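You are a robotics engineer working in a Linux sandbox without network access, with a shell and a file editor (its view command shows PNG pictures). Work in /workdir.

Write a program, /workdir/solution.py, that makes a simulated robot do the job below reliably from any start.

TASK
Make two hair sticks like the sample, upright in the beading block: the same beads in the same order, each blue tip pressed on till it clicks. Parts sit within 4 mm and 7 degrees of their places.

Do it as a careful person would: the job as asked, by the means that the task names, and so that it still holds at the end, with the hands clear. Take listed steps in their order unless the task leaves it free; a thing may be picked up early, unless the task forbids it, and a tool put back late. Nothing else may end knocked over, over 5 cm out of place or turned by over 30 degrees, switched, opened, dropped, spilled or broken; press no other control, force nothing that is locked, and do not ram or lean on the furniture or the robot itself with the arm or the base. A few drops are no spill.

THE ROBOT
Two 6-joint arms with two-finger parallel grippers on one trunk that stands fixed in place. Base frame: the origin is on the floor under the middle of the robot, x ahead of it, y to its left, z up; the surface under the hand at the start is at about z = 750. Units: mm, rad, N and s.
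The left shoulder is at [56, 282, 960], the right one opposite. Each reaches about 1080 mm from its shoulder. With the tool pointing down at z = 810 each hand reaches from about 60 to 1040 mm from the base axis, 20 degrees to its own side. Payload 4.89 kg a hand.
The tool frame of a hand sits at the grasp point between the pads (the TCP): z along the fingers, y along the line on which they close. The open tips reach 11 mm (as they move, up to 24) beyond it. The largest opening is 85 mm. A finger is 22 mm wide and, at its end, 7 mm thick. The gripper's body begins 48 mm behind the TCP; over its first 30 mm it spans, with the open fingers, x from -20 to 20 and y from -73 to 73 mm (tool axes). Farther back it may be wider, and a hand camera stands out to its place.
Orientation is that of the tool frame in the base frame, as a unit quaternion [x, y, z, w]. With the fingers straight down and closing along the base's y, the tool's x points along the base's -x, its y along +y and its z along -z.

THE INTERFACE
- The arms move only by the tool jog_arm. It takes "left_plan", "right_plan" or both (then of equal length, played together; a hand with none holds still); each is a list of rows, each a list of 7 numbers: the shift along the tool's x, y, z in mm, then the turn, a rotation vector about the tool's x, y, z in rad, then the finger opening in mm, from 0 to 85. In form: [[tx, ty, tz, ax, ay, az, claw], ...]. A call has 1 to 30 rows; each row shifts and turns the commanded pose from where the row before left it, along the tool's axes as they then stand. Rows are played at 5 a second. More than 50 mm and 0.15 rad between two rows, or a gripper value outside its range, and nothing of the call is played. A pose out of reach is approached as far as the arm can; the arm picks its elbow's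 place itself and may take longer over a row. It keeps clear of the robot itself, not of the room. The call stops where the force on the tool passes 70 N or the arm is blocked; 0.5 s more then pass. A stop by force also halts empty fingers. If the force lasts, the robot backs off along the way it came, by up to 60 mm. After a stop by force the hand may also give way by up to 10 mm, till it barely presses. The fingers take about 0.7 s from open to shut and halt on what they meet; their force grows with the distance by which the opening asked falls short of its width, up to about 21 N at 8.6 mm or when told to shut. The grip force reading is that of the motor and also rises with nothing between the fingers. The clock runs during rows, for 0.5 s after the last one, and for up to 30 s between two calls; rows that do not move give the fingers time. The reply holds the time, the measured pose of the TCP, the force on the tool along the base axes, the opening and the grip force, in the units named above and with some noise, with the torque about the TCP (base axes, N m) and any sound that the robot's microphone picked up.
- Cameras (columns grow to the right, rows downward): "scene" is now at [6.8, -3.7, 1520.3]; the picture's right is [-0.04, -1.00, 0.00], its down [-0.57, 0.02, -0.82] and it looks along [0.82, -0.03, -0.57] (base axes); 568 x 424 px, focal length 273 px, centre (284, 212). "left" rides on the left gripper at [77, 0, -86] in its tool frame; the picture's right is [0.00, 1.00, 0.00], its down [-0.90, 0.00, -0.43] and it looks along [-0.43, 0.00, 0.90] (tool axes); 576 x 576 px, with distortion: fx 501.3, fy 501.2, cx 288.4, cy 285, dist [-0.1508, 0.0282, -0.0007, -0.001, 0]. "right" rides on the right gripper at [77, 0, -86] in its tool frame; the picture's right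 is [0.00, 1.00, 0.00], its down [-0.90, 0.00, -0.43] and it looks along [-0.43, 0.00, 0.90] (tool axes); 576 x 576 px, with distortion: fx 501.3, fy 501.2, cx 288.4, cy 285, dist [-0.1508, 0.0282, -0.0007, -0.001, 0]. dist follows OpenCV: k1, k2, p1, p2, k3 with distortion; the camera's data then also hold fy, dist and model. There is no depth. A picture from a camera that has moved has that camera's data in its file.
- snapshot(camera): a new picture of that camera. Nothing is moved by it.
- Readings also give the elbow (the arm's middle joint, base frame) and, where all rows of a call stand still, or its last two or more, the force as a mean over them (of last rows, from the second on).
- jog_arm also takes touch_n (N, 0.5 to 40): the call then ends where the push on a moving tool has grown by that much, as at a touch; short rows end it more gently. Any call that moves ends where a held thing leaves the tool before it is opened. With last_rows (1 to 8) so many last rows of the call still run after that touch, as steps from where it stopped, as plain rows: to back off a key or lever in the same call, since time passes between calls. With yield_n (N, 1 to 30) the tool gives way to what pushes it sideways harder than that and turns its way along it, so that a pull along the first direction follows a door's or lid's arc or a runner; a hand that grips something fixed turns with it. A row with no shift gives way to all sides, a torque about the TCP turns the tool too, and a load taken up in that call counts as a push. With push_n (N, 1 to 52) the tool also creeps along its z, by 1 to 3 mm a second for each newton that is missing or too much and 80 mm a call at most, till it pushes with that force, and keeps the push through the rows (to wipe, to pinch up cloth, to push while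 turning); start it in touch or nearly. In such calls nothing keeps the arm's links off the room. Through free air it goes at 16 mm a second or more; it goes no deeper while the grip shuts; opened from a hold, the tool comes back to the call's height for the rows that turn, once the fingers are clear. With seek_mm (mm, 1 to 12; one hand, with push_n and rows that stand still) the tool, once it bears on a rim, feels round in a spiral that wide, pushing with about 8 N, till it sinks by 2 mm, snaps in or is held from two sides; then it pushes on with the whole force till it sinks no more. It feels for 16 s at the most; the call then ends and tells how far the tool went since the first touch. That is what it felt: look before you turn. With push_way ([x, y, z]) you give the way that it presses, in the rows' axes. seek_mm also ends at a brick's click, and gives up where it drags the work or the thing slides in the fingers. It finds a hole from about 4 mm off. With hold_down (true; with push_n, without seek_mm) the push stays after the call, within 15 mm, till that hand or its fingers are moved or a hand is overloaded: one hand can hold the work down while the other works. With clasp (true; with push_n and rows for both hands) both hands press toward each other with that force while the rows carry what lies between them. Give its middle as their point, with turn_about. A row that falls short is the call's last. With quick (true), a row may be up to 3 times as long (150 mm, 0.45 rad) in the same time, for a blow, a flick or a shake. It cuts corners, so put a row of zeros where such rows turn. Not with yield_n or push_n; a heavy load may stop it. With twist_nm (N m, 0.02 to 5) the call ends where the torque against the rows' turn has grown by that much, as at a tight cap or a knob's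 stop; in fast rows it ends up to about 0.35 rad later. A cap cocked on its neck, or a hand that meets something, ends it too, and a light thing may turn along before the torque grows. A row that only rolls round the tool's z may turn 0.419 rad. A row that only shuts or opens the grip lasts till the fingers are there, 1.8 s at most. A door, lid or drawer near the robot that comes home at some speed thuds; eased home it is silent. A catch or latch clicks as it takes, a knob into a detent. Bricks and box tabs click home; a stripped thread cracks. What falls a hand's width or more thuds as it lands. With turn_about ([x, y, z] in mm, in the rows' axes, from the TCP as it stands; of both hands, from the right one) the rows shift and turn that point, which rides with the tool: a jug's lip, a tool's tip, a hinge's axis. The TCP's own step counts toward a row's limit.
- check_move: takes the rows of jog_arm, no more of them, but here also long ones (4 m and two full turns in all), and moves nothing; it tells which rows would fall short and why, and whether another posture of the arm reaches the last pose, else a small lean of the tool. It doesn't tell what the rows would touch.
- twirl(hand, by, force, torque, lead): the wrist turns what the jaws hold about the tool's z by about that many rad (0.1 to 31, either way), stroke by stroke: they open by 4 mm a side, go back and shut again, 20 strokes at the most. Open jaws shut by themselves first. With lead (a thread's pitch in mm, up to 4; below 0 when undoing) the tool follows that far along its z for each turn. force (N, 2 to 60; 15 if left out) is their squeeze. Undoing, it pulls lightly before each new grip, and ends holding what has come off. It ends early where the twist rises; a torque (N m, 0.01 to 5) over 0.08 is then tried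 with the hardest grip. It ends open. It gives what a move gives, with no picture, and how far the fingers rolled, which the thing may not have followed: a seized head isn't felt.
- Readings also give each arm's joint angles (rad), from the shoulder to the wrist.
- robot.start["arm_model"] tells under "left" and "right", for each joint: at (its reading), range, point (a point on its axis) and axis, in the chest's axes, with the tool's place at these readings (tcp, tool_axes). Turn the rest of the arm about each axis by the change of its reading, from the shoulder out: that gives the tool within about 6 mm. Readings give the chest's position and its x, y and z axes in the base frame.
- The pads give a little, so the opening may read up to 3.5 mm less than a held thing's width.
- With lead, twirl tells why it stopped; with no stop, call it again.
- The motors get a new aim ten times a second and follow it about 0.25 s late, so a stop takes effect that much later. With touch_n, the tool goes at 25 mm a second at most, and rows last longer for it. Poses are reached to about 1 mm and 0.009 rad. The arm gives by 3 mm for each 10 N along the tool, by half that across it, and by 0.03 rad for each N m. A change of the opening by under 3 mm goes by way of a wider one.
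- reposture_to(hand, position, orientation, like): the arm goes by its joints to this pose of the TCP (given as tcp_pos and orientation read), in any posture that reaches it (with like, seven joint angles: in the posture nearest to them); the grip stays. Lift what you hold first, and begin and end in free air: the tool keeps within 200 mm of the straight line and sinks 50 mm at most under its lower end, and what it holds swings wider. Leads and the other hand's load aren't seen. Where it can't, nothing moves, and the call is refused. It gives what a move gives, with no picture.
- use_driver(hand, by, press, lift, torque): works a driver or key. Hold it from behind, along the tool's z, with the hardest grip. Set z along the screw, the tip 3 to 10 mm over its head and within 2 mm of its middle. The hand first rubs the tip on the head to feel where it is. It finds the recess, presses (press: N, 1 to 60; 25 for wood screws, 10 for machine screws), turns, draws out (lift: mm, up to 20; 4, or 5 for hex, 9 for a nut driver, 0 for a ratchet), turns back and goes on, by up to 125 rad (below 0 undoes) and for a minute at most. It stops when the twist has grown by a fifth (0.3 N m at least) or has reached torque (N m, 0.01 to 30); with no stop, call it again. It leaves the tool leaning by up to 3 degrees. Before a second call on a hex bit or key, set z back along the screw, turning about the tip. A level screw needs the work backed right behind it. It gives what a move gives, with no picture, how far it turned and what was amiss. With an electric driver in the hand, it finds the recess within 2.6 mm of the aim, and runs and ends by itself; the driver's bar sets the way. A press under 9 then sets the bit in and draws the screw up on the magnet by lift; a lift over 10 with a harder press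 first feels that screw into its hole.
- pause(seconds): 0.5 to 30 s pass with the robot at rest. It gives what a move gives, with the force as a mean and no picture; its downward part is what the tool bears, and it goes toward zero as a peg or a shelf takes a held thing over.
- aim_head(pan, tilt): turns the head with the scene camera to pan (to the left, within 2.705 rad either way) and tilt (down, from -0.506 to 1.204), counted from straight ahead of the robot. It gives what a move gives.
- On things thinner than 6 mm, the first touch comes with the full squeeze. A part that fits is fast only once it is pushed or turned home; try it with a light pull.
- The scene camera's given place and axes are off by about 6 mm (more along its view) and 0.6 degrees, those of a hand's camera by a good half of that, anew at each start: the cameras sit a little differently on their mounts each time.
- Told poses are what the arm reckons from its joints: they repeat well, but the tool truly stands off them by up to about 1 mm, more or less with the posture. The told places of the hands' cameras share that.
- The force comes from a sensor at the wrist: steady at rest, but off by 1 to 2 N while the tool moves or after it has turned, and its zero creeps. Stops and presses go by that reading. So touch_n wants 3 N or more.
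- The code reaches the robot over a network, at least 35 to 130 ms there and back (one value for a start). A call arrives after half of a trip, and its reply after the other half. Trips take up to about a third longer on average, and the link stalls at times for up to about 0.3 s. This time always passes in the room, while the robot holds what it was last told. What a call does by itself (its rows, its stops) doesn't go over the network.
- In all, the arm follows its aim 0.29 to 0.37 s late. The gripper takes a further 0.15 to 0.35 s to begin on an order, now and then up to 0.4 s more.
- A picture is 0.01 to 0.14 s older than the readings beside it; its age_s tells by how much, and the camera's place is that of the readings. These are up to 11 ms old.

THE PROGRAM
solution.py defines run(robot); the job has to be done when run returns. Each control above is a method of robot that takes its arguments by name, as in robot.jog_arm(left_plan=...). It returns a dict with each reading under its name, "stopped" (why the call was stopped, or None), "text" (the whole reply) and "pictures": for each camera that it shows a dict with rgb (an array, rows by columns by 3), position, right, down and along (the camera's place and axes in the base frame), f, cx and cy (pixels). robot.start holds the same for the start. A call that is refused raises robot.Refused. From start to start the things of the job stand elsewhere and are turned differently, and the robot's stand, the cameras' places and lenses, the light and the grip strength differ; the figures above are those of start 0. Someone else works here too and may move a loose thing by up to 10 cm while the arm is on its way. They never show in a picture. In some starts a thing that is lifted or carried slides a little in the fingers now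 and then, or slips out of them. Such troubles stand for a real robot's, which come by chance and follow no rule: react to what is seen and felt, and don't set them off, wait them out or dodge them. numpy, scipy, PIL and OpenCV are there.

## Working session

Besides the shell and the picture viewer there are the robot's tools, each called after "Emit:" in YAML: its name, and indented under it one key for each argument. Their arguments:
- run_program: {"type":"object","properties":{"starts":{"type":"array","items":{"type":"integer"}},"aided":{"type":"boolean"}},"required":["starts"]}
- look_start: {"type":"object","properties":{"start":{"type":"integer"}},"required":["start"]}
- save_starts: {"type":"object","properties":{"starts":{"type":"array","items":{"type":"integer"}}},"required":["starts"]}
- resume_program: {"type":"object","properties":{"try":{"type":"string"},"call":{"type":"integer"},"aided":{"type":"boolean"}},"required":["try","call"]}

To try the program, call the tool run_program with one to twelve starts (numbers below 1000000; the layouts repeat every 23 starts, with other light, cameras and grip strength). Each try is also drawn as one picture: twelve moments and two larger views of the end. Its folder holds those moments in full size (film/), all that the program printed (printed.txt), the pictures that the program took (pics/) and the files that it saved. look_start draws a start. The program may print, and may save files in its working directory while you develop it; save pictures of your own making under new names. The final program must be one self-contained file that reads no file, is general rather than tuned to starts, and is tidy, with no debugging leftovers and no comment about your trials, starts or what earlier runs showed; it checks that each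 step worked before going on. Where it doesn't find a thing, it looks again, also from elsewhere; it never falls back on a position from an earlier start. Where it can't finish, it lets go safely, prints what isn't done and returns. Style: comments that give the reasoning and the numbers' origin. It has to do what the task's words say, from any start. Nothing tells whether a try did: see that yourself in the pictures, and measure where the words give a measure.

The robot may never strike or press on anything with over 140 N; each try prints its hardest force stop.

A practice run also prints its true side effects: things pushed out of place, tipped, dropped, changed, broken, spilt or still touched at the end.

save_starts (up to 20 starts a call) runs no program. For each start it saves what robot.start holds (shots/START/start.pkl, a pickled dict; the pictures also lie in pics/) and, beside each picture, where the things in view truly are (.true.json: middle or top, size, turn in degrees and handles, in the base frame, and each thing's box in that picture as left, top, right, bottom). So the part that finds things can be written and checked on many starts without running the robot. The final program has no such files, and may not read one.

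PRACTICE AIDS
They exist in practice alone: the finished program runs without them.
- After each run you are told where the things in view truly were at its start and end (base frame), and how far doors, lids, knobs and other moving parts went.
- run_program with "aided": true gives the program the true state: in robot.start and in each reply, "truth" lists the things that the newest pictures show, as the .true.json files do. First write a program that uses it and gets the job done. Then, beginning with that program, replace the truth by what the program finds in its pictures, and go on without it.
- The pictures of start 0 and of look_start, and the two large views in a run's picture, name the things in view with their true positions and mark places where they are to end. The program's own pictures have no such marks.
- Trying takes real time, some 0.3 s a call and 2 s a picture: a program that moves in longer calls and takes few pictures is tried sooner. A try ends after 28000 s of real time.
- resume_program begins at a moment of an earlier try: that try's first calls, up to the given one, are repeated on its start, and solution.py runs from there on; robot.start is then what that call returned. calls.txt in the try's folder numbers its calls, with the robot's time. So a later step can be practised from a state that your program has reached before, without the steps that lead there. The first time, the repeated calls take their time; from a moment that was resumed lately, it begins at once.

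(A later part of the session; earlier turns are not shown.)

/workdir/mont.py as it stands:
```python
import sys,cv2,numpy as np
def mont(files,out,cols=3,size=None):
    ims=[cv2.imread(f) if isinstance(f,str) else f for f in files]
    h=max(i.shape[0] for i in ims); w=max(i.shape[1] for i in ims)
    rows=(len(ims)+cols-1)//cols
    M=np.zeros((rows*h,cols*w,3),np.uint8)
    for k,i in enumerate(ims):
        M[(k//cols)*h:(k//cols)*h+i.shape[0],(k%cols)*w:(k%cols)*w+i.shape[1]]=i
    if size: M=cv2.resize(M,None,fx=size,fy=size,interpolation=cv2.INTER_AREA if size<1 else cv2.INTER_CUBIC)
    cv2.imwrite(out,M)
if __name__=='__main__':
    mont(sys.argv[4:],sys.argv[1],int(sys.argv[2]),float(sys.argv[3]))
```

Emit:
run_program:
  starts: [288,289,290,291,292,293,294,295,296,297,298,306]

```text
start 288: the program ran to its end; ended at 1018 s after 545 calls; force stops 0; side effects: none; picture: runs/033_start288/film.png
truly, at the start (base frame, mm): hair stick middle [695.0, 150.0, 774.0], turned 0.0 degrees; barrel bead middle [802.0, 343.0, 765.0], turned 106.0 degrees; disc bead middle [751.0, 365.0, 763.0], turned -109.0 degrees; round bead middle [731.0, 27.0, 765.0], turned -78.0 degrees; small bead middle [907.0, 128.0, 764.0], turned 2.0 degrees; hair stick middle [742.0, 150.0, 774.0], turned 0.0 degrees; barrel bead middle [857.0, 30.0, 765.0], turned -67.0 degrees; disc bead middle [737.0, -47.0, 763.0], turned -141.0 degrees; small bead middle [699.0, -29.0, 764.0], turned 78.0 degrees; pointed tip middle [622.0, 190.0, 757.0], turned -123.0 degrees; pointed tip middle [677.0, -73.0, 767.0], turned -145.0 degrees; wooden liner brush middle [715.0, -195.0, 753.0], turned 103.0 degrees; beading block middle [825.0, 150.0, 784.0], turned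 -90.0 degrees; flat paint brush middle [705.0, 485.0, 754.0], turned -98.0 degrees; small project board middle [790.0, 150.0, 762.0], turned -90.0 degrees; sample middle [882.0, 300.0, 852.0], turned -90.0 degrees
truly, at the end (base frame, mm): hair stick middle [827.0, 189.0, 850.0], turned -39.0 degrees; barrel bead middle [827.0, 189.0, 883.0], turned 99.0 degrees; disc bead middle [824.0, 111.0, 895.0], turned -83.0 degrees; round bead middle [828.0, 189.0, 907.0], turned -76.0 degrees; small bead middle [823.0, 112.0, 921.0], turned 15.0 degrees; hair stick middle [824.0, 111.0, 850.0], turned -67.0 degrees; barrel bead middle [824.0, 111.0, 883.0], turned -61.0 degrees; disc bead middle [828.0, 189.0, 895.0], turned -133.0 degrees; round bead middle [824.0, 111.0, 907.0], turned -30.0 degrees; small bead middle [829.0, 189.0, 921.0], turned 94.0 degrees; pointed tip middle [829.0, 189.0, 936.0], turned -95.0 degrees; polishing cloth middle [571.0, -505.0, 768.0], its own corners [[503.0, -430.0, 755.0], [485.0, -513.0, 756.0], [652.0, -527.0, 751.0], [612.0, -407.0, 751.0]], 24% lying open; painted t-shirt middle [553.0, 689.0, 782.0], its own corners (two of the hem, then the upper outer ends) [[474.0, 685.0, 751.0], [546.0, 693.0, 751.0], [602.0, 591.0, 751.0], [498.0, 766.0, 751.0]], the middle of its top edge [637.0, 667.0, 755.0], 20% lying open; flat paint brush middle [705.0, 485.0, 754.0], turned -98.0 degrees; resin brush middle [738.0, 485.0, 753.0], turned -94.0 degrees
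truly, parts that move: curing lamp button slides from 0 (shut) to 2 (open) mm: -0 at the start, -0 to -0 on the way, -0 at the end
The sample, from the collar up: red bead, white bead, green bead, yellow bead
Both hair sticks stand finished in the block.

start 289: the program ran to its end; ended at 1073 s after 556 calls; force stops 0; side effects: none; picture: runs/033_start289/film.png
truly, at the start (base frame, mm): hair stick middle [745.0, -50.0, 774.0], turned 0.0 degrees; barrel bead middle [866.0, 127.0, 765.0], turned 110.0 degrees; disc bead middle [797.0, 82.0, 763.0], turned 33.0 degrees; round bead middle [780.0, 176.0, 765.0], turned 59.0 degrees; small bead middle [821.0, -111.0, 764.0], turned 158.0 degrees; hair stick middle [792.0, -50.0, 774.0], turned 0.0 degrees; barrel bead middle [865.0, 69.0, 765.0], turned -138.0 degrees; disc bead middle [757.0, -338.0, 759.0], turned -58.0 degrees; round bead middle [927.0, -230.0, 765.0], turned -107.0 degrees; small bead middle [894.0, -275.0, 764.0], turned -60.0 degrees; pointed tip middle [868.0, -168.0, 767.0], turned 3.0 degrees; pointed tip middle [904.0, -160.0, 767.0], turned 8.0 degrees; wooden liner brush middle [765.0, -395.0, 753.0], turned 103.0 degrees; blue paint jar lid middle [875.0, -325.0, 785.0], turned -80.0 degrees; blue paint jar middle [875.0, -325.0, 768.0], turned -80.0 degrees; small project board middle [840.0, -50.0, 762.0], turned -90.0 degrees
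truly, at the end (base frame, mm): hair stick middle [874.0, -11.0, 850.0], turned -14.0 degrees; barrel bead middle [876.0, -89.0, 883.0], turned 123.0 degrees; disc bead middle [876.0, -88.0, 895.0], turned 10.0 degrees; round bead middle [877.0, -88.0, 907.0], turned 80.0 degrees; small bead middle [874.0, -12.0, 921.0], turned -176.0 degrees; hair stick middle [876.0, -89.0, 850.0], turned -48.0 degrees; barrel bead middle [874.0, -11.0, 883.0], turned -129.0 degrees; disc bead middle [874.0, -12.0, 895.0], turned -32.0 degrees; round bead middle [874.0, -12.0, 907.0], turned -65.0 degrees; small bead middle [877.0, -88.0, 921.0], turned -43.0 degrees; pointed tip middle [874.0, -12.0, 936.0], turned 16.0 degrees; painted t-shirt middle [603.0, 489.0, 782.0], its own corners (two of the hem, then the upper outer ends) [[524.0, 485.0, 751.0], [596.0, 493.0, 751.0], [652.0, 391.0, 751.0], [548.0, 566.0, 751.0]], the middle of its top edge [687.0, 467.0, 755.0], 20% lying open
truly, parts that move: banding wheel turns from 0 (shut) to 360 (open) degrees: -0 at the start, -0 to -0 on the way, -0 at the end; curing lamp button slides from 0 (shut) to 2 (open) mm: -0 at the start, -0 to -0 on the way, -0 at the end
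The sample, from the collar up: red bead, white bead, green bead, yellow bead
Both hair sticks stand finished in the block.

start 290: the program ran to its end; ended at 1116 s after 568 calls; force stops 0; side effects: none; picture: runs/033_start290/film.png
truly, at the start (base frame, mm): hair stick middle [745.0, 100.0, 774.0], turned 0.0 degrees; barrel bead middle [874.0, 278.0, 765.0], turned 122.0 degrees; disc bead middle [778.0, 374.0, 758.0], turned 88.0 degrees; round bead middle [950.0, 174.0, 765.0], turned -8.0 degrees; hair stick middle [792.0, 100.0, 774.0], turned 0.0 degrees; disc bead middle [726.0, 301.0, 763.0], turned 104.0 degrees; round bead middle [766.0, -91.0, 765.0], turned 55.0 degrees; small bead middle [884.0, -46.0, 764.0], turned 134.0 degrees; pointed tip middle [812.0, 364.0, 757.0], turned -92.0 degrees; pointed tip middle [942.0, -27.0, 767.0], turned 32.0 degrees; flat paint brush middle [755.0, 435.0, 754.0], turned -98.0 degrees; wooden liner brush middle [765.0, -245.0, 753.0], turned 103.0 degrees; resin brush middle [788.0, 435.0, 753.0], turned -94.0 degrees; cotton bud middle [835.0, -260.0, 752.0], turned 70.0 degrees; blue paint jar lid middle [875.0, -175.0, 785.0], turned -80.0 degrees; painted t-shirt middle [603.0, 639.0, 782.0], its own corners (two of the hem, then the upper outer ends) [[524.0, 635.0, 751.0], [596.0, 643.0, 751.0], [652.0, 541.0, 751.0], [548.0, 716.0, 751.0]], the middle of its top edge [687.0, 617.0, 755.0], 20% lying open
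truly, at the end (base frame, mm): hair stick middle [874.0, 141.0, 850.0], turned -38.0 degrees; barrel bead middle [873.0, 141.0, 883.0], turned 113.0 degrees; disc bead middle [872.0, 141.0, 895.0], turned 166.0 degrees; round bead middle [874.0, 57.0, 907.0], turned 27.0 degrees; small bead middle [874.0, 57.0, 921.0], turned -20.0 degrees; hair stick middle [874.0, 58.0, 850.0], turned -68.0 degrees; barrel bead middle [874.0, 58.0, 883.0], turned -81.0 degrees; disc bead middle [875.0, 58.0, 895.0], turned 163.0 degrees; round bead middle [872.0, 141.0, 907.0], turned 72.0 degrees; small bead middle [872.0, 142.0, 921.0], turned 143.0 degrees; pointed tip middle [872.0, 141.0, 936.0], turned 37.0 degrees; polishing cloth middle [621.0, -555.0, 768.0], its own corners [[553.0, -480.0, 755.0], [535.0, -563.0, 756.0], [702.0, -577.0, 751.0], [662.0, -457.0, 751.0]], 24% lying open; painted t-shirt middle [603.0, 639.0, 782.0], its own corners (two of the hem, then the upper outer ends) [[524.0, 635.0, 751.0], [596.0, 643.0, 751.0], [652.0, 541.0, 751.0], [548.0, 716.0, 751.0]], the middle of its top edge [687.0, 617.0, 755.0], 20% lying open; flat paint brush middle [755.0, 435.0, 754.0], turned -98.0 degrees
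truly, parts that move: banding wheel turns from 0 (shut) to 360 (open) degrees: -0 at the start, -0 to -0 on the way, -0 at the end
The sample, from the collar up: red bead, white bead, green bead, yellow bead
Both hair sticks stand finished in the block.

start 291: the program ran to its end; ended at 1031 s after 552 calls; force stops 0; side effects: none; picture: runs/033_start291/film.png
truly, at the start (base frame, mm): hair stick middle [695.0, 0.0, 774.0], turned 0.0 degrees; barrel bead middle [813.0, 179.0, 765.0], turned 112.0 degrees; disc bead middle [677.0, -136.0, 763.0], turned 47.0 degrees; round bead middle [765.0, 248.0, 758.0], turned 70.0 degrees; small bead middle [701.0, 208.0, 764.0], turned -103.0 degrees; hair stick middle [742.0, 0.0, 774.0], turned 0.0 degrees; barrel bead middle [846.0, -162.0, 765.0], turned -56.0 degrees; disc bead middle [674.0, -179.0, 763.0], turned 6.0 degrees; round bead middle [790.0, -225.0, 765.0], turned 93.0 degrees; small bead middle [905.0, -72.0, 764.0], turned 129.0 degrees; pointed tip middle [735.0, 119.0, 767.0], turned 100.0 degrees; pointed tip middle [894.0, -136.0, 767.0], turned 83.0 degrees; flat paint brush middle [705.0, 335.0, 754.0], turned -98.0 degrees; resin brush middle [752.0, 336.0, 753.0], turned -96.0 degrees; painted t-shirt middle [553.0, 539.0, 782.0], its own corners (two of the hem, then the upper outer ends) [[474.0, 535.0, 751.0], [546.0, 543.0, 751.0], [602.0, 441.0, 751.0], [498.0, 616.0, 751.0]], the middle of its top edge [637.0, 517.0, 755.0], 20% lying open; mixing dish middle [840.0, 300.0, 763.0], turned -60.0 degrees
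truly, at the end (base frame, mm): hair stick middle [827.0, 40.0, 850.0], turned -18.0 degrees; barrel bead middle [824.0, -42.0, 883.0], turned 100.0 degrees; disc bead middle [823.0, -42.0, 895.0], turned 57.0 degrees; round bead middle [828.0, 41.0, 907.0], turned -58.0 degrees; small bead middle [828.0, 41.0, 921.0], turned -46.0 degrees; hair stick middle [824.0, -41.0, 850.0], turned -42.0 degrees; barrel bead middle [827.0, 40.0, 883.0], turned -58.0 degrees; disc bead middle [828.0, 41.0, 895.0], turned -179.0 degrees; round bead middle [823.0, -42.0, 907.0], turned 79.0 degrees; small bead middle [823.0, -43.0, 921.0], turned 120.0 degrees; pointed tip middle [828.0, 41.0, 936.0], turned 111.0 degrees; painted t-shirt middle [553.0, 539.0, 782.0], its own corners (two of the hem, then the upper outer ends) [[474.0, 535.0, 751.0], [546.0, 543.0, 751.0], [602.0, 441.0, 751.0], [498.0, 616.0, 751.0]], the middle of its top edge [637.0, 517.0, 755.0], 20% lying open; polishing cloth middle [571.0, -655.0, 768.0], its own corners [[503.0, -580.0, 755.0], [484.0, -663.0, 756.0], [652.0, -677.0, 751.0], [612.0, -557.0, 751.0]], 24% lying open; flat paint brush middle [705.0, 335.0, 754.0], turned -98.0 degrees; wooden liner brush middle [715.0, -345.0, 753.0], turned 103.0 degrees
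truly, parts that move: banding wheel turns from 0 (shut) to 360 (open) degrees: -0 at the start, -0 to -0 on the way, -0 at the end; curing lamp button slides from 0 (shut) to 2 (open) mm: -0 at the start, -0 to -0 on the way, -0 at the end; curing lamp drawer slides from 0 (shut) to 100 (open) mm: 0 at the start, 0 to 0 on the way, 0 at the end
The sample, from the collar up: red bead, white bead, green bead, yellow bead
Trying again: the red bead is no longer where it was.
Both hair sticks stand finished in the block.

start 292: the program ran to its end; ended at 1203 s after 618 calls; force stops 0; side effects: none; picture: runs/033_start292/film.png
truly, at the start (base frame, mm): hair stick middle [695.0, 0.0, 774.0], turned 0.0 degrees; barrel bead middle [705.0, 224.0, 765.0], turned -163.0 degrees; round bead middle [755.0, 243.0, 757.0], turned 166.0 degrees; hair stick middle [742.0, 0.0, 774.0], turned 0.0 degrees; barrel bead middle [762.0, -269.0, 757.0], turned 48.0 degrees; disc bead middle [689.0, -194.0, 763.0], turned 119.0 degrees; round bead middle [878.0, -152.0, 765.0], turned -167.0 degrees; small bead middle [831.0, -168.0, 764.0], turned -62.0 degrees; pointed tip middle [804.0, 189.0, 767.0], turned 28.0 degrees; pointed tip middle [709.0, 181.0, 767.0], turned -22.0 degrees; wooden liner brush middle [715.0, -345.0, 753.0], turned 103.0 degrees; cotton bud middle [785.0, -360.0, 752.0], turned 70.0 degrees; blue paint jar lid middle [825.0, -275.0, 785.0], turned -80.0 degrees; cotton bud middle [808.0, -385.0, 752.0], turned 81.0 degrees; blue paint jar middle [825.0, -275.0, 768.0], turned -80.0 degrees; necklace middle [822.0, -462.0, 752.0], turned -90.0 degrees
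truly, at the end (base frame, mm): hair stick middle [825.0, -39.0, 850.0], turned -34.0 degrees; barrel bead middle [826.0, 37.0, 883.0], turned 156.0 degrees; disc bead middle [825.0, -37.0, 895.0], turned 10.0 degrees; round bead middle [827.0, 37.0, 907.0], turned 79.0 degrees; small bead middle [825.0, -37.0, 921.0], turned -22.0 degrees; hair stick middle [826.0, 38.0, 850.0], turned -52.0 degrees; barrel bead middle [825.0, -38.0, 883.0], turned 5.0 degrees; disc bead middle [826.0, 37.0, 895.0], turned -69.0 degrees; round bead middle [825.0, -37.0, 907.0], turned -157.0 degrees; small bead middle [827.0, 37.0, 921.0], turned -36.0 degrees; pointed tip middle [825.0, -37.0, 936.0], turned 19.0 degrees; pointed tip middle [827.0, 37.0, 936.0], turned 38.0 degrees; painted t-shirt middle [553.0, 539.0, 782.0], its own corners (two of the hem, then the upper outer ends) [[474.0, 535.0, 751.0], [546.0, 543.0, 751.0], [602.0, 441.0, 751.0], [498.0, 616.0, 751.0]], the middle of its top edge [637.0, 517.0, 755.0], 20% lying open; polishing cloth middle [571.0, -655.0, 768.0], its own corners [[503.0, -580.0, 755.0], [484.0, -663.0, 756.0], [652.0, -677.0, 751.0], [612.0, -557.0, 751.0]], 24% lying open; flat paint brush middle [705.0, 335.0, 754.0], turned -98.0 degrees; wooden liner brush middle [715.0, -345.0, 753.0], turned 103.0 degrees
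truly, parts that move: banding wheel turns from 0 (shut) to 360 (open) degrees: -0 at the start, -0 to -0 on the way, -0 at the end; curing lamp button slides from 0 (shut) to 2 (open) mm: -0 at the start, -0 to -0 on the way, -0 at the end
The sample, from the collar up: red bead, white bead, green bead, yellow bead
Trying again: the stick has slipped out of the fingers.
Trying again: the right arm did not arrive: stopped in row 10 (right hand): the held thing left the tool; the commanded pose is now the measured one.
Both hair sticks stand finished in the block.

start 293: the program ran to its end; ended at 1106 s after 582 calls; force stops 0; side effects: none; picture: runs/033_start293/film.png
truly, at the start (base frame, mm): hair stick middle [745.0, -50.0, 774.0], turned 0.0 degrees; barrel bead middle [876.0, 81.0, 765.0], turned 100.0 degrees; disc bead middle [945.0, -193.0, 763.0], turned 119.0 degrees; round bead middle [792.0, 156.0, 765.0], turned -51.0 degrees; small bead middle [736.0, 168.0, 764.0], turned 156.0 degrees; hair stick middle [792.0, -50.0, 774.0], turned 0.0 degrees; disc bead middle [951.0, -271.0, 763.0], turned 126.0 degrees; round bead middle [720.0, -234.0, 765.0], turned -158.0 degrees; small bead middle [827.0, 95.0, 764.0], turned 105.0 degrees; pointed tip middle [761.0, -176.0, 767.0], turned -65.0 degrees; pointed tip middle [864.0, -274.0, 767.0], turned -10.0 degrees; flat paint brush middle [755.0, 285.0, 754.0], turned -98.0 degrees; painted t-shirt middle [603.0, 489.0, 782.0], its own corners (two of the hem, then the upper outer ends) [[524.0, 485.0, 751.0], [596.0, 493.0, 751.0], [652.0, 391.0, 751.0], [548.0, 566.0, 751.0]], the middle of its top edge [687.0, 467.0, 755.0], 20% lying open; resin brush middle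 [788.0, 285.0, 753.0], turned -94.0 degrees; mixing dish middle [890.0, 250.0, 763.0], turned -60.0 degrees; wooden liner brush middle [765.0, -395.0, 753.0], turned 103.0 degrees
truly, at the end (base frame, mm): hair stick middle [875.0, -9.0, 850.0], turned -14.0 degrees; barrel bead middle [876.0, -9.0, 883.0], turned 94.0 degrees; disc bead middle [876.0, -8.0, 895.0], turned 138.0 degrees; round bead middle [871.0, -89.0, 907.0], turned 13.0 degrees; small bead middle [877.0, -8.0, 921.0], turned 139.0 degrees; hair stick middle [873.0, -90.0, 850.0], turned -36.0 degrees; barrel bead middle [872.0, -89.0, 883.0], turned -111.0 degrees; disc bead middle [872.0, -89.0, 895.0], turned 146.0 degrees; round bead middle [877.0, -8.0, 907.0], turned 143.0 degrees; small bead middle [871.0, -89.0, 921.0], turned 103.0 degrees; painted t-shirt middle [603.0, 489.0, 782.0], its own corners (two of the hem, then the upper outer ends) [[524.0, 485.0, 751.0], [596.0, 493.0, 751.0], [652.0, 391.0, 751.0], [548.0, 566.0, 751.0]], the middle of its top edge [687.0, 467.0, 755.0], 20% lying open
truly, parts that move: banding wheel turns from 0 (shut) to 360 (open) degrees: -0 at the start, -0 to -0 on the way, -0 at the end; curing lamp button slides from 0 (shut) to 2 (open) mm: -0 at the start, -0 to -0 on the way, -0 at the end
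The sample, from the collar up: red bead, white bead, green bead, yellow bead
Both hair sticks stand finished in the block.

start 294: the program ran to its end; ended at 1154 s after 592 calls; force stops 0; side effects: none; picture: runs/033_start294/film.png
truly, at the start (base frame, mm): hair stick middle [695.0, 100.0, 774.0], turned 0.0 degrees; barrel bead middle [749.0, 375.0, 760.0], turned -132.0 degrees; disc bead middle [689.0, 342.0, 758.0], turned -46.0 degrees; round bead middle [732.0, 307.0, 765.0], turned 16.0 degrees; small bead middle [797.0, 234.0, 764.0], turned -154.0 degrees; hair stick middle [742.0, 100.0, 774.0], turned 0.0 degrees; barrel bead middle [877.0, -2.0, 765.0], turned -7.0 degrees; disc bead middle [738.0, -72.0, 763.0], turned 5.0 degrees; round bead middle [782.0, -150.0, 757.0], turned -153.0 degrees; small bead middle [654.0, -87.0, 757.0], turned 97.0 degrees; pointed tip middle [782.0, 319.0, 767.0], turned 8.0 degrees; pointed tip middle [837.0, -42.0, 767.0], turned 38.0 degrees; flat paint brush middle [705.0, 435.0, 754.0], turned -98.0 degrees; wooden liner brush middle [715.0, -245.0, 753.0], turned 103.0 degrees; resin brush middle [741.0, 445.0, 753.0], turned -90.0 degrees; blue paint jar lid middle [825.0, -175.0, 785.0], turned -80.0 degrees
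truly, at the end (base frame, mm): hair stick middle [824.0, 140.0, 850.0], turned -35.0 degrees; barrel bead middle [824.0, 141.0, 883.0], turned -169.0 degrees; disc bead middle [824.0, 141.0, 895.0], turned 120.0 degrees; round bead middle [824.0, 141.0, 907.0], turned 81.0 degrees; small bead middle [825.0, 60.0, 921.0], turned -172.0 degrees; hair stick middle [825.0, 60.0, 850.0], turned -69.0 degrees; barrel bead middle [825.0, 60.0, 883.0], turned -10.0 degrees; disc bead middle [825.0, 61.0, 895.0], turned 16.0 degrees; round bead middle [825.0, 60.0, 907.0], turned -86.0 degrees; small bead middle [824.0, 141.0, 921.0], turned -118.0 degrees; pointed tip middle [824.0, 141.0, 936.0], turned 35.0 degrees; polishing cloth middle [571.0, -555.0, 768.0], its own corners [[503.0, -480.0, 755.0], [485.0, -563.0, 756.0], [652.0, -577.0, 751.0], [612.0, -457.0, 751.0]], 24% lying open; painted t-shirt middle [553.0, 639.0, 782.0], its own corners (two of the hem, then the upper outer ends) [[474.0, 635.0, 751.0], [546.0, 643.0, 751.0], [602.0, 541.0, 751.0], [498.0, 716.0, 751.0]], the middle of its top edge [637.0, 617.0, 755.0], 20% lying open; flat paint brush middle [705.0, 435.0, 753.0], turned -98.0 degrees; resin brush middle [741.0, 445.0, 753.0], turned -90.0 degrees
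truly, parts that move: curing lamp button slides from 0 (shut) to 2 (open) mm: -0 at the start, -0 to -0 on the way, -0 at the end; banding wheel turns from 0 (shut) to 360 (open) degrees: -0 at the start, -0 to -0 on the way, -0 at the end
The sample, from the collar up: red bead, white bead, green bead, yellow bead
Trying again: the white bead has slipped out of the fingers.
Trying again: the yellow bead did not go in place.
Trying again: the yellow bead has slid too far in the fingers.
Both hair sticks stand finished in the block.

start 295: the program ran to its end; ended at 1163 s after 593 calls; force stops 0; side effects: none; picture: runs/033_start295/film.png
truly, at the start (base frame, mm): hair stick middle [695.0, 50.0, 774.0], turned 0.0 degrees; barrel bead middle [748.0, 315.0, 759.0], turned 40.0 degrees; disc bead middle [885.0, 20.0, 763.0], turned -44.0 degrees; round bead middle [624.0, 66.0, 758.0], turned -43.0 degrees; small bead middle [738.0, 251.0, 764.0], turned -22.0 degrees; hair stick middle [742.0, 50.0, 774.0], turned 0.0 degrees; barrel bead middle [695.0, 223.0, 765.0], turned -53.0 degrees; disc bead middle [702.0, -216.0, 758.0], turned -48.0 degrees; round bead middle [775.0, -153.0, 765.0], turned 56.0 degrees; small bead middle [699.0, -148.0, 764.0], turned 129.0 degrees; pointed tip middle [830.0, 257.0, 767.0], turned -11.0 degrees; pointed tip middle [861.0, -111.0, 767.0], turned 168.0 degrees; wooden liner brush middle [715.0, -295.0, 753.0], turned 104.0 degrees; blue paint jar lid middle [825.0, -225.0, 785.0], turned -80.0 degrees; cotton bud middle [785.0, -310.0, 752.0], turned 70.0 degrees; blue paint jar middle [825.0, -225.0, 768.0], turned -80.0 degrees
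truly, at the end (base frame, mm): hair stick middle [826.0, 90.0, 850.0], turned -39.0 degrees; barrel bead middle [826.0, 90.0, 883.0], turned -21.0 degrees; disc bead middle [828.0, 11.0, 895.0], turned -43.0 degrees; round bead middle [827.0, 90.0, 907.0], turned -8.0 degrees; small bead middle [828.0, 89.0, 921.0], turned 10.0 degrees; hair stick middle [826.0, 11.0, 850.0], turned 141.0 degrees; barrel bead middle [827.0, 11.0, 883.0], turned 16.0 degrees; disc bead middle [827.0, 90.0, 895.0], turned -18.0 degrees; round bead middle [828.0, 11.0, 907.0], turned 69.0 degrees; small bead middle [828.0, 11.0, 921.0], turned 72.0 degrees; pointed tip middle [827.0, 89.0, 936.0], turned -11.0 degrees; painted t-shirt middle [553.0, 589.0, 782.0], its own corners (two of the hem, then the upper outer ends) [[474.0, 585.0, 751.0], [546.0, 593.0, 751.0], [602.0, 491.0, 751.0], [498.0, 666.0, 751.0]], the middle of its top edge [637.0, 567.0, 755.0], 20% lying open; polishing cloth middle [571.0, -605.0, 768.0], its own corners [[503.0, -530.0, 755.0], [485.0, -613.0, 756.0], [652.0, -627.0, 751.0], [612.0, -507.0, 751.0]], 24% lying open; flat paint brush middle [705.0, 385.0, 754.0], turned -98.0 degrees; resin brush middle [738.0, 385.0, 753.0], turned -95.0 degrees; wooden liner brush middle [715.0, -295.0, 753.0], turned 104.0 degrees
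truly, parts that move: banding wheel turns from 0 (shut) to 360 (open) degrees: -0 at the start, -0 to -0 on the way, -0 at the end; curing lamp button slides from 0 (shut) to 2 (open) mm: -0 at the start, -0 to -0 on the way, -0 at the end
The sample, from the collar up: red bead, white bead, green bead, yellow bead
Trying again: the stick has slipped out of the fingers.
Both hair sticks stand finished in the block.

start 296: the program ran to its end; ended at 1160 s after 618 calls; force stops 0; side effects: none; picture: runs/033_start296/film.png
truly, at the start (base frame, mm): hair stick middle [745.0, 1.0, 774.0], turned 0.0 degrees; barrel bead middle [794.0, 194.0, 765.0], turned 5.0 degrees; disc bead middle [749.0, 129.0, 763.0], turned -82.0 degrees; round bead middle [818.0, 139.0, 765.0], turned 1.0 degrees; small bead middle [722.0, 246.0, 756.0], turned -174.0 degrees; hair stick middle [792.0, 1.0, 774.0], turned 0.0 degrees; barrel bead middle [763.0, -280.0, 757.0], turned 112.0 degrees; disc bead middle [875.0, 112.0, 763.0], turned 137.0 degrees; round bead middle [680.0, -176.0, 757.0], turned 69.0 degrees; small bead middle [863.0, -126.0, 764.0], turned 158.0 degrees; pointed tip middle [958.0, -49.0, 767.0], turned 20.0 degrees; pointed tip middle [959.0, 78.0, 767.0], turned -104.0 degrees; wooden liner brush middle [765.0, -345.0, 753.0], turned 103.0 degrees; cotton bud middle [835.0, -360.0, 752.0], turned 70.0 degrees; blue paint jar lid middle [875.0, -275.0, 785.0], turned -80.0 degrees; cotton bud middle [858.0, -385.0, 752.0], turned 81.0 degrees
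truly, at the end (base frame, mm): hair stick middle [875.0, 39.0, 850.0], turned -6.0 degrees; barrel bead middle [875.0, -40.0, 883.0], turned -12.0 degrees; disc bead middle [875.0, 39.0, 895.0], turned -74.0 degrees; round bead middle [876.0, -40.0, 907.0], turned -13.0 degrees; small bead middle [875.0, 38.0, 921.0], turned 132.0 degrees; hair stick middle [875.0, -40.0, 850.0], turned -38.0 degrees; barrel bead middle [875.0, 39.0, 883.0], turned -114.0 degrees; disc bead middle [875.0, -40.0, 895.0], turned 118.0 degrees; round bead middle [875.0, 39.0, 907.0], turned -22.0 degrees; small bead middle [876.0, -40.0, 921.0], turned 174.0 degrees; pointed tip middle [875.0, 39.0, 936.0], turned 26.0 degrees; painted t-shirt middle [603.0, 539.0, 782.0], its own corners (two of the hem, then the upper outer ends) [[524.0, 535.0, 751.0], [596.0, 543.0, 751.0], [652.0, 441.0, 751.0], [548.0, 616.0, 751.0]], the middle of its top edge [687.0, 517.0, 755.0], 20% lying open; polishing cloth middle [621.0, -655.0, 768.0], its own corners [[553.0, -580.0, 755.0], [535.0, -663.0, 756.0], [703.0, -676.0, 751.0], [662.0, -557.0, 751.0]], 24% lying open
truly, parts that move: banding wheel turns from 0 (shut) to 360 (open) degrees: -0 at the start, -0 to -0 on the way, -0 at the end; curing lamp button slides from 0 (shut) to 2 (open) mm: -0 at the start, -0 to -0 on the way, -0 at the end
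The sample, from the collar up: red bead, white bead, green bead, yellow bead
Trying again: the blue tip is no longer where it was.
Both hair sticks stand finished in the block.

start 297: the program ran to its end; ended at 1185 s after 642 calls; force stops 0; side effects: none; picture: runs/033_start297/film.png
truly, at the start (base frame, mm): hair stick middle [695.0, 100.0, 774.0], turned 0.0 degrees; barrel bead middle [704.0, 341.0, 759.0], turned 7.0 degrees; disc bead middle [778.0, 205.0, 763.0], turned -55.0 degrees; round bead middle [837.0, 313.0, 765.0], turned -89.0 degrees; small bead middle [770.0, 38.0, 764.0], turned -85.0 degrees; hair stick middle [742.0, 100.0, 774.0], turned 0.0 degrees; barrel bead middle [780.0, -146.0, 757.0], turned 140.0 degrees; disc bead middle [677.0, -166.0, 755.0], turned 140.0 degrees; round bead middle [827.0, -46.0, 765.0], turned -173.0 degrees; pointed tip middle [716.0, 280.0, 767.0], turned -48.0 degrees; pointed tip middle [896.0, -128.0, 767.0], turned 149.0 degrees; flat paint brush middle [705.0, 435.0, 754.0], turned -99.0 degrees; resin brush middle [738.0, 435.0, 753.0], turned -94.0 degrees; wooden liner brush middle [715.0, -245.0, 753.0], turned 103.0 degrees; blue paint jar lid middle [825.0, -175.0, 785.0], turned -80.0 degrees; cotton bud middle [785.0, -260.0, 752.0], turned 70.0 degrees
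truly, at the end (base frame, mm): hair stick middle [826.0, 139.0, 850.0], turned -45.0 degrees; barrel bead middle [826.0, 138.0, 883.0], turned 162.0 degrees; disc bead middle [827.0, 138.0, 895.0], turned -56.0 degrees; round bead middle [827.0, 138.0, 907.0], turned -95.0 degrees; small bead middle [825.0, 60.0, 921.0], turned -77.0 degrees; hair stick middle [825.0, 60.0, 850.0], turned -61.0 degrees; barrel bead middle [825.0, 60.0, 883.0], turned -122.0 degrees; disc bead middle [825.0, 60.0, 895.0], turned -130.0 degrees; round bead middle [825.0, 60.0, 907.0], turned -177.0 degrees; small bead middle [827.0, 137.0, 921.0], turned -82.0 degrees; pointed tip middle [827.0, 137.0, 936.0], turned 169.0 degrees; polishing cloth middle [571.0, -555.0, 768.0], its own corners [[503.0, -480.0, 755.0], [485.0, -563.0, 756.0], [652.0, -577.0, 751.0], [612.0, -457.0, 751.0]], 24% lying open; painted t-shirt middle [553.0, 639.0, 782.0], its own corners (two of the hem, then the upper outer ends) [[474.0, 635.0, 751.0], [546.0, 643.0, 751.0], [602.0, 541.0, 751.0], [498.0, 716.0, 751.0]], the middle of its top edge [637.0, 617.0, 755.0], 20% lying open; flat paint brush middle [705.0, 435.0, 754.0], turned -99.0 degrees; resin brush middle [738.0, 435.0, 753.0], turned -94.0 degrees
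truly, parts that move: banding wheel turns from 0 (shut) to 360 (open) degrees: -0 at the start, -0 to -0 on the way, -0 at the end
The sample, from the collar up: red bead, white bead, green bead, yellow bead
Trying again: the blue tip did not go in place.
Trying again: the yellow bead is no longer where it was.
Both hair sticks stand finished in the block.

start 298: the program ran to its end; ended at 1121 s after 581 calls; force stops 0; side effects: none; picture: runs/033_start298/film.png
truly, at the start (base frame, mm): hair stick middle [695.0, 50.0, 774.0], turned 0.0 degrees; barrel bead middle [669.0, 255.0, 765.0], turned -108.0 degrees; round bead middle [724.0, 293.0, 757.0], turned 175.0 degrees; small bead middle [635.0, 89.0, 756.0], turned -160.0 degrees; hair stick middle [742.0, 50.0, 774.0], turned 0.0 degrees; barrel bead middle [736.0, -212.0, 757.0], turned -168.0 degrees; disc bead middle [904.0, -151.0, 763.0], turned 178.0 degrees; round bead middle [812.0, -167.0, 765.0], turned -45.0 degrees; small bead middle [857.0, -140.0, 764.0], turned 128.0 degrees; pointed tip middle [776.0, 162.0, 767.0], turned -166.0 degrees; pointed tip middle [724.0, -105.0, 767.0], turned -125.0 degrees; flat paint brush middle [705.0, 385.0, 754.0], turned -98.0 degrees; resin brush middle [738.0, 385.0, 753.0], turned -94.0 degrees; wooden liner brush middle [715.0, -295.0, 753.0], turned 103.0 degrees; blue paint jar lid middle [825.0, -225.0, 785.0], turned -80.0 degrees; sample middle [882.0, 200.0, 852.0], turned -90.0 degrees
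truly, at the end (base frame, mm): hair stick middle [826.0, 89.0, 850.0], turned -39.0 degrees; barrel bead middle [827.0, 9.0, 883.0], turned -61.0 degrees; disc bead middle [827.0, 9.0, 895.0], turned -11.0 degrees; round bead middle [827.0, 9.0, 907.0], turned 119.0 degrees; small bead middle [828.0, 9.0, 921.0], turned -121.0 degrees; hair stick middle [826.0, 9.0, 850.0], turned -69.0 degrees; barrel bead middle [826.0, 89.0, 883.0], turned 145.0 degrees; disc bead middle [826.0, 89.0, 895.0], turned -163.0 degrees; round bead middle [826.0, 89.0, 907.0], turned -27.0 degrees; small bead middle [826.0, 89.0, 921.0], turned 147.0 degrees; pointed tip middle [827.0, 88.0, 936.0], turned -115.0 degrees; painted t-shirt middle [553.0, 589.0, 782.0], its own corners (two of the hem, then the upper outer ends) [[474.0, 585.0, 751.0], [546.0, 593.0, 751.0], [602.0, 491.0, 751.0], [498.0, 666.0, 751.0]], the middle of its top edge [637.0, 567.0, 755.0], 20% lying open; polishing cloth middle [571.0, -605.0, 768.0], its own corners [[503.0, -530.0, 755.0], [485.0, -613.0, 756.0], [652.0, -627.0, 751.0], [612.0, -507.0, 751.0]], 24% lying open; flat paint brush middle [705.0, 385.0, 754.0], turned -98.0 degrees; resin brush middle [738.0, 385.0, 753.0], turned -94.0 degrees; wooden liner brush middle [715.0, -295.0, 753.0], turned 103.0 degrees
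truly, parts that move: banding wheel turns from 0 (shut) to 360 (open) degrees: -0 at the start, -0 to -0 on the way, -0 at the end
The sample, from the collar up: red bead, white bead, green bead, yellow bead
Trying again: the blue tip is no longer where it was.
Both hair sticks stand finished in the block.

start 306: the program ran to its end; ended at 1305 s after 681 calls; force stops 0; side effects: none; picture: runs/033_start306/film.png
truly, at the start (base frame, mm): hair stick middle [795.0, 150.0, 774.0], turned 0.0 degrees; barrel bead middle [932.0, 365.0, 765.0], turned 25.0 degrees; disc bead middle [759.0, 81.0, 760.0], turned -17.0 degrees; round bead middle [860.0, 14.0, 765.0], turned -170.0 degrees; hair stick middle [842.0, 150.0, 774.0], turned 0.0 degrees; barrel bead middle [942.0, 11.0, 765.0], turned 103.0 degrees; disc bead middle [865.0, -28.0, 763.0], turned 84.0 degrees; round bead middle [983.0, 66.0, 765.0], turned -81.0 degrees; small bead middle [870.0, -147.0, 756.0], turned -50.0 degrees; pointed tip middle [744.0, 33.0, 757.0], turned -58.0 degrees; pointed tip middle [833.0, -102.0, 757.0], turned 155.0 degrees; wooden liner brush middle [815.0, -195.0, 753.0], turned 103.0 degrees; cotton bud middle [885.0, -210.0, 752.0], turned 70.0 degrees; blue paint jar lid middle [925.0, -125.0, 785.0], turned -80.0 degrees; polishing cloth middle [671.0, -505.0, 768.0], its own corners [[603.0, -430.0, 755.0], [585.0, -513.0, 756.0], [752.0, -527.0, 751.0], [712.0, -407.0, 751.0]], 24% lying open; cotton bud middle [908.0, -235.0, 752.0], turned 81.0 degrees
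truly, at the end (base frame, mm): hair stick middle [926.0, 189.0, 850.0], turned 36.0 degrees; barrel bead middle [927.0, 190.0, 883.0], turned 16.0 degrees; disc bead middle [928.0, 110.0, 895.0], turned 91.0 degrees; round bead middle [927.0, 189.0, 907.0], turned 168.0 degrees; small bead middle [928.0, 110.0, 921.0], turned -101.0 degrees; hair stick middle [927.0, 110.0, 850.0], turned 14.0 degrees; barrel bead middle [927.0, 110.0, 883.0], turned 111.0 degrees; disc bead middle [927.0, 189.0, 895.0], turned 95.0 degrees; round bead middle [927.0, 110.0, 907.0], turned -43.0 degrees; small bead middle [927.0, 189.0, 921.0], turned 88.0 degrees; pointed tip middle [929.0, 110.0, 936.0], turned -163.0 degrees; pointed tip middle [927.0, 188.0, 936.0], turned -143.0 degrees; polishing cloth middle [671.0, -505.0, 768.0], its own corners [[603.0, -430.0, 755.0], [585.0, -513.0, 756.0], [752.0, -527.0, 751.0], [712.0, -407.0, 751.0]], 24% lying open
truly, parts that move: banding wheel turns from 0 (shut) to 360 (open) degrees: -0 at the start, -0 to -0 on the way, -0 at the end
The sample, from the collar up: red bead, white bead, green bead, yellow bead
Trying again: the right arm did not arrive: stopped in row 22 (right hand): the held thing left the tool; the commanded pose is now the measured one.
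Trying again: the red bead is no longer where it was.
Trying again: the right arm did not arrive: stopped in row 29 (right hand): the held thing left the tool; the commanded pose is now the measured one.
Trying again: the blue tip did not go in place.
Both hair sticks stand finished in the block.
```

```bash
cd /workdir && cat dev/ends.py && python3 dev/ends.py '033_*'; ls runs/033_start297; head -5 runs/033_start297/calls.txt; for d in runs/033_*; do echo $d $(grep -ci "snap\b\|click" $d/calls.txt); done
```

```text
# ends.py GLOB : the program's own last picture of each try (the inspection of the second stick)
import sys,glob,cv2
sys.path.insert(0,'/workdir')
from mont import mont
ims=[]
for run in sorted(glob.glob('/workdir/runs/'+sys.argv[1])):
    f=sorted(glob.glob(run+'/pics/*.png'),key=lambda f:int(f.split('/')[-1].split('_')[0]))[-2]
    im=cv2.resize(cv2.imread(f)[60:476,60:516],None,fx=.72,fy=.72,interpolation=cv2.INTER_AREA); cv2.putText(im,run.split('/')[-1],(3,14),0,.5,(0,255,255)); ims.append(im)
mont(ims,'/tmp/m.png',4)
calls.txt
film
film.png
pics
printed.txt
solution.py
1 3.2 s jog_arm
2 7.1 s jog_arm
3 7.1 s snapshot
4 14.8 s jog_arm
5 15.6 s jog_arm
runs/033_start288 0
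runs/033_start289 0
runs/033_start290 0
runs/033_start291 0
runs/033_start292 0
runs/033_start293 0
runs/033_start294 0
runs/033_start295 0
runs/033_start296 0
runs/033_start297 0
runs/033_start298 0
runs/033_start306 0
```

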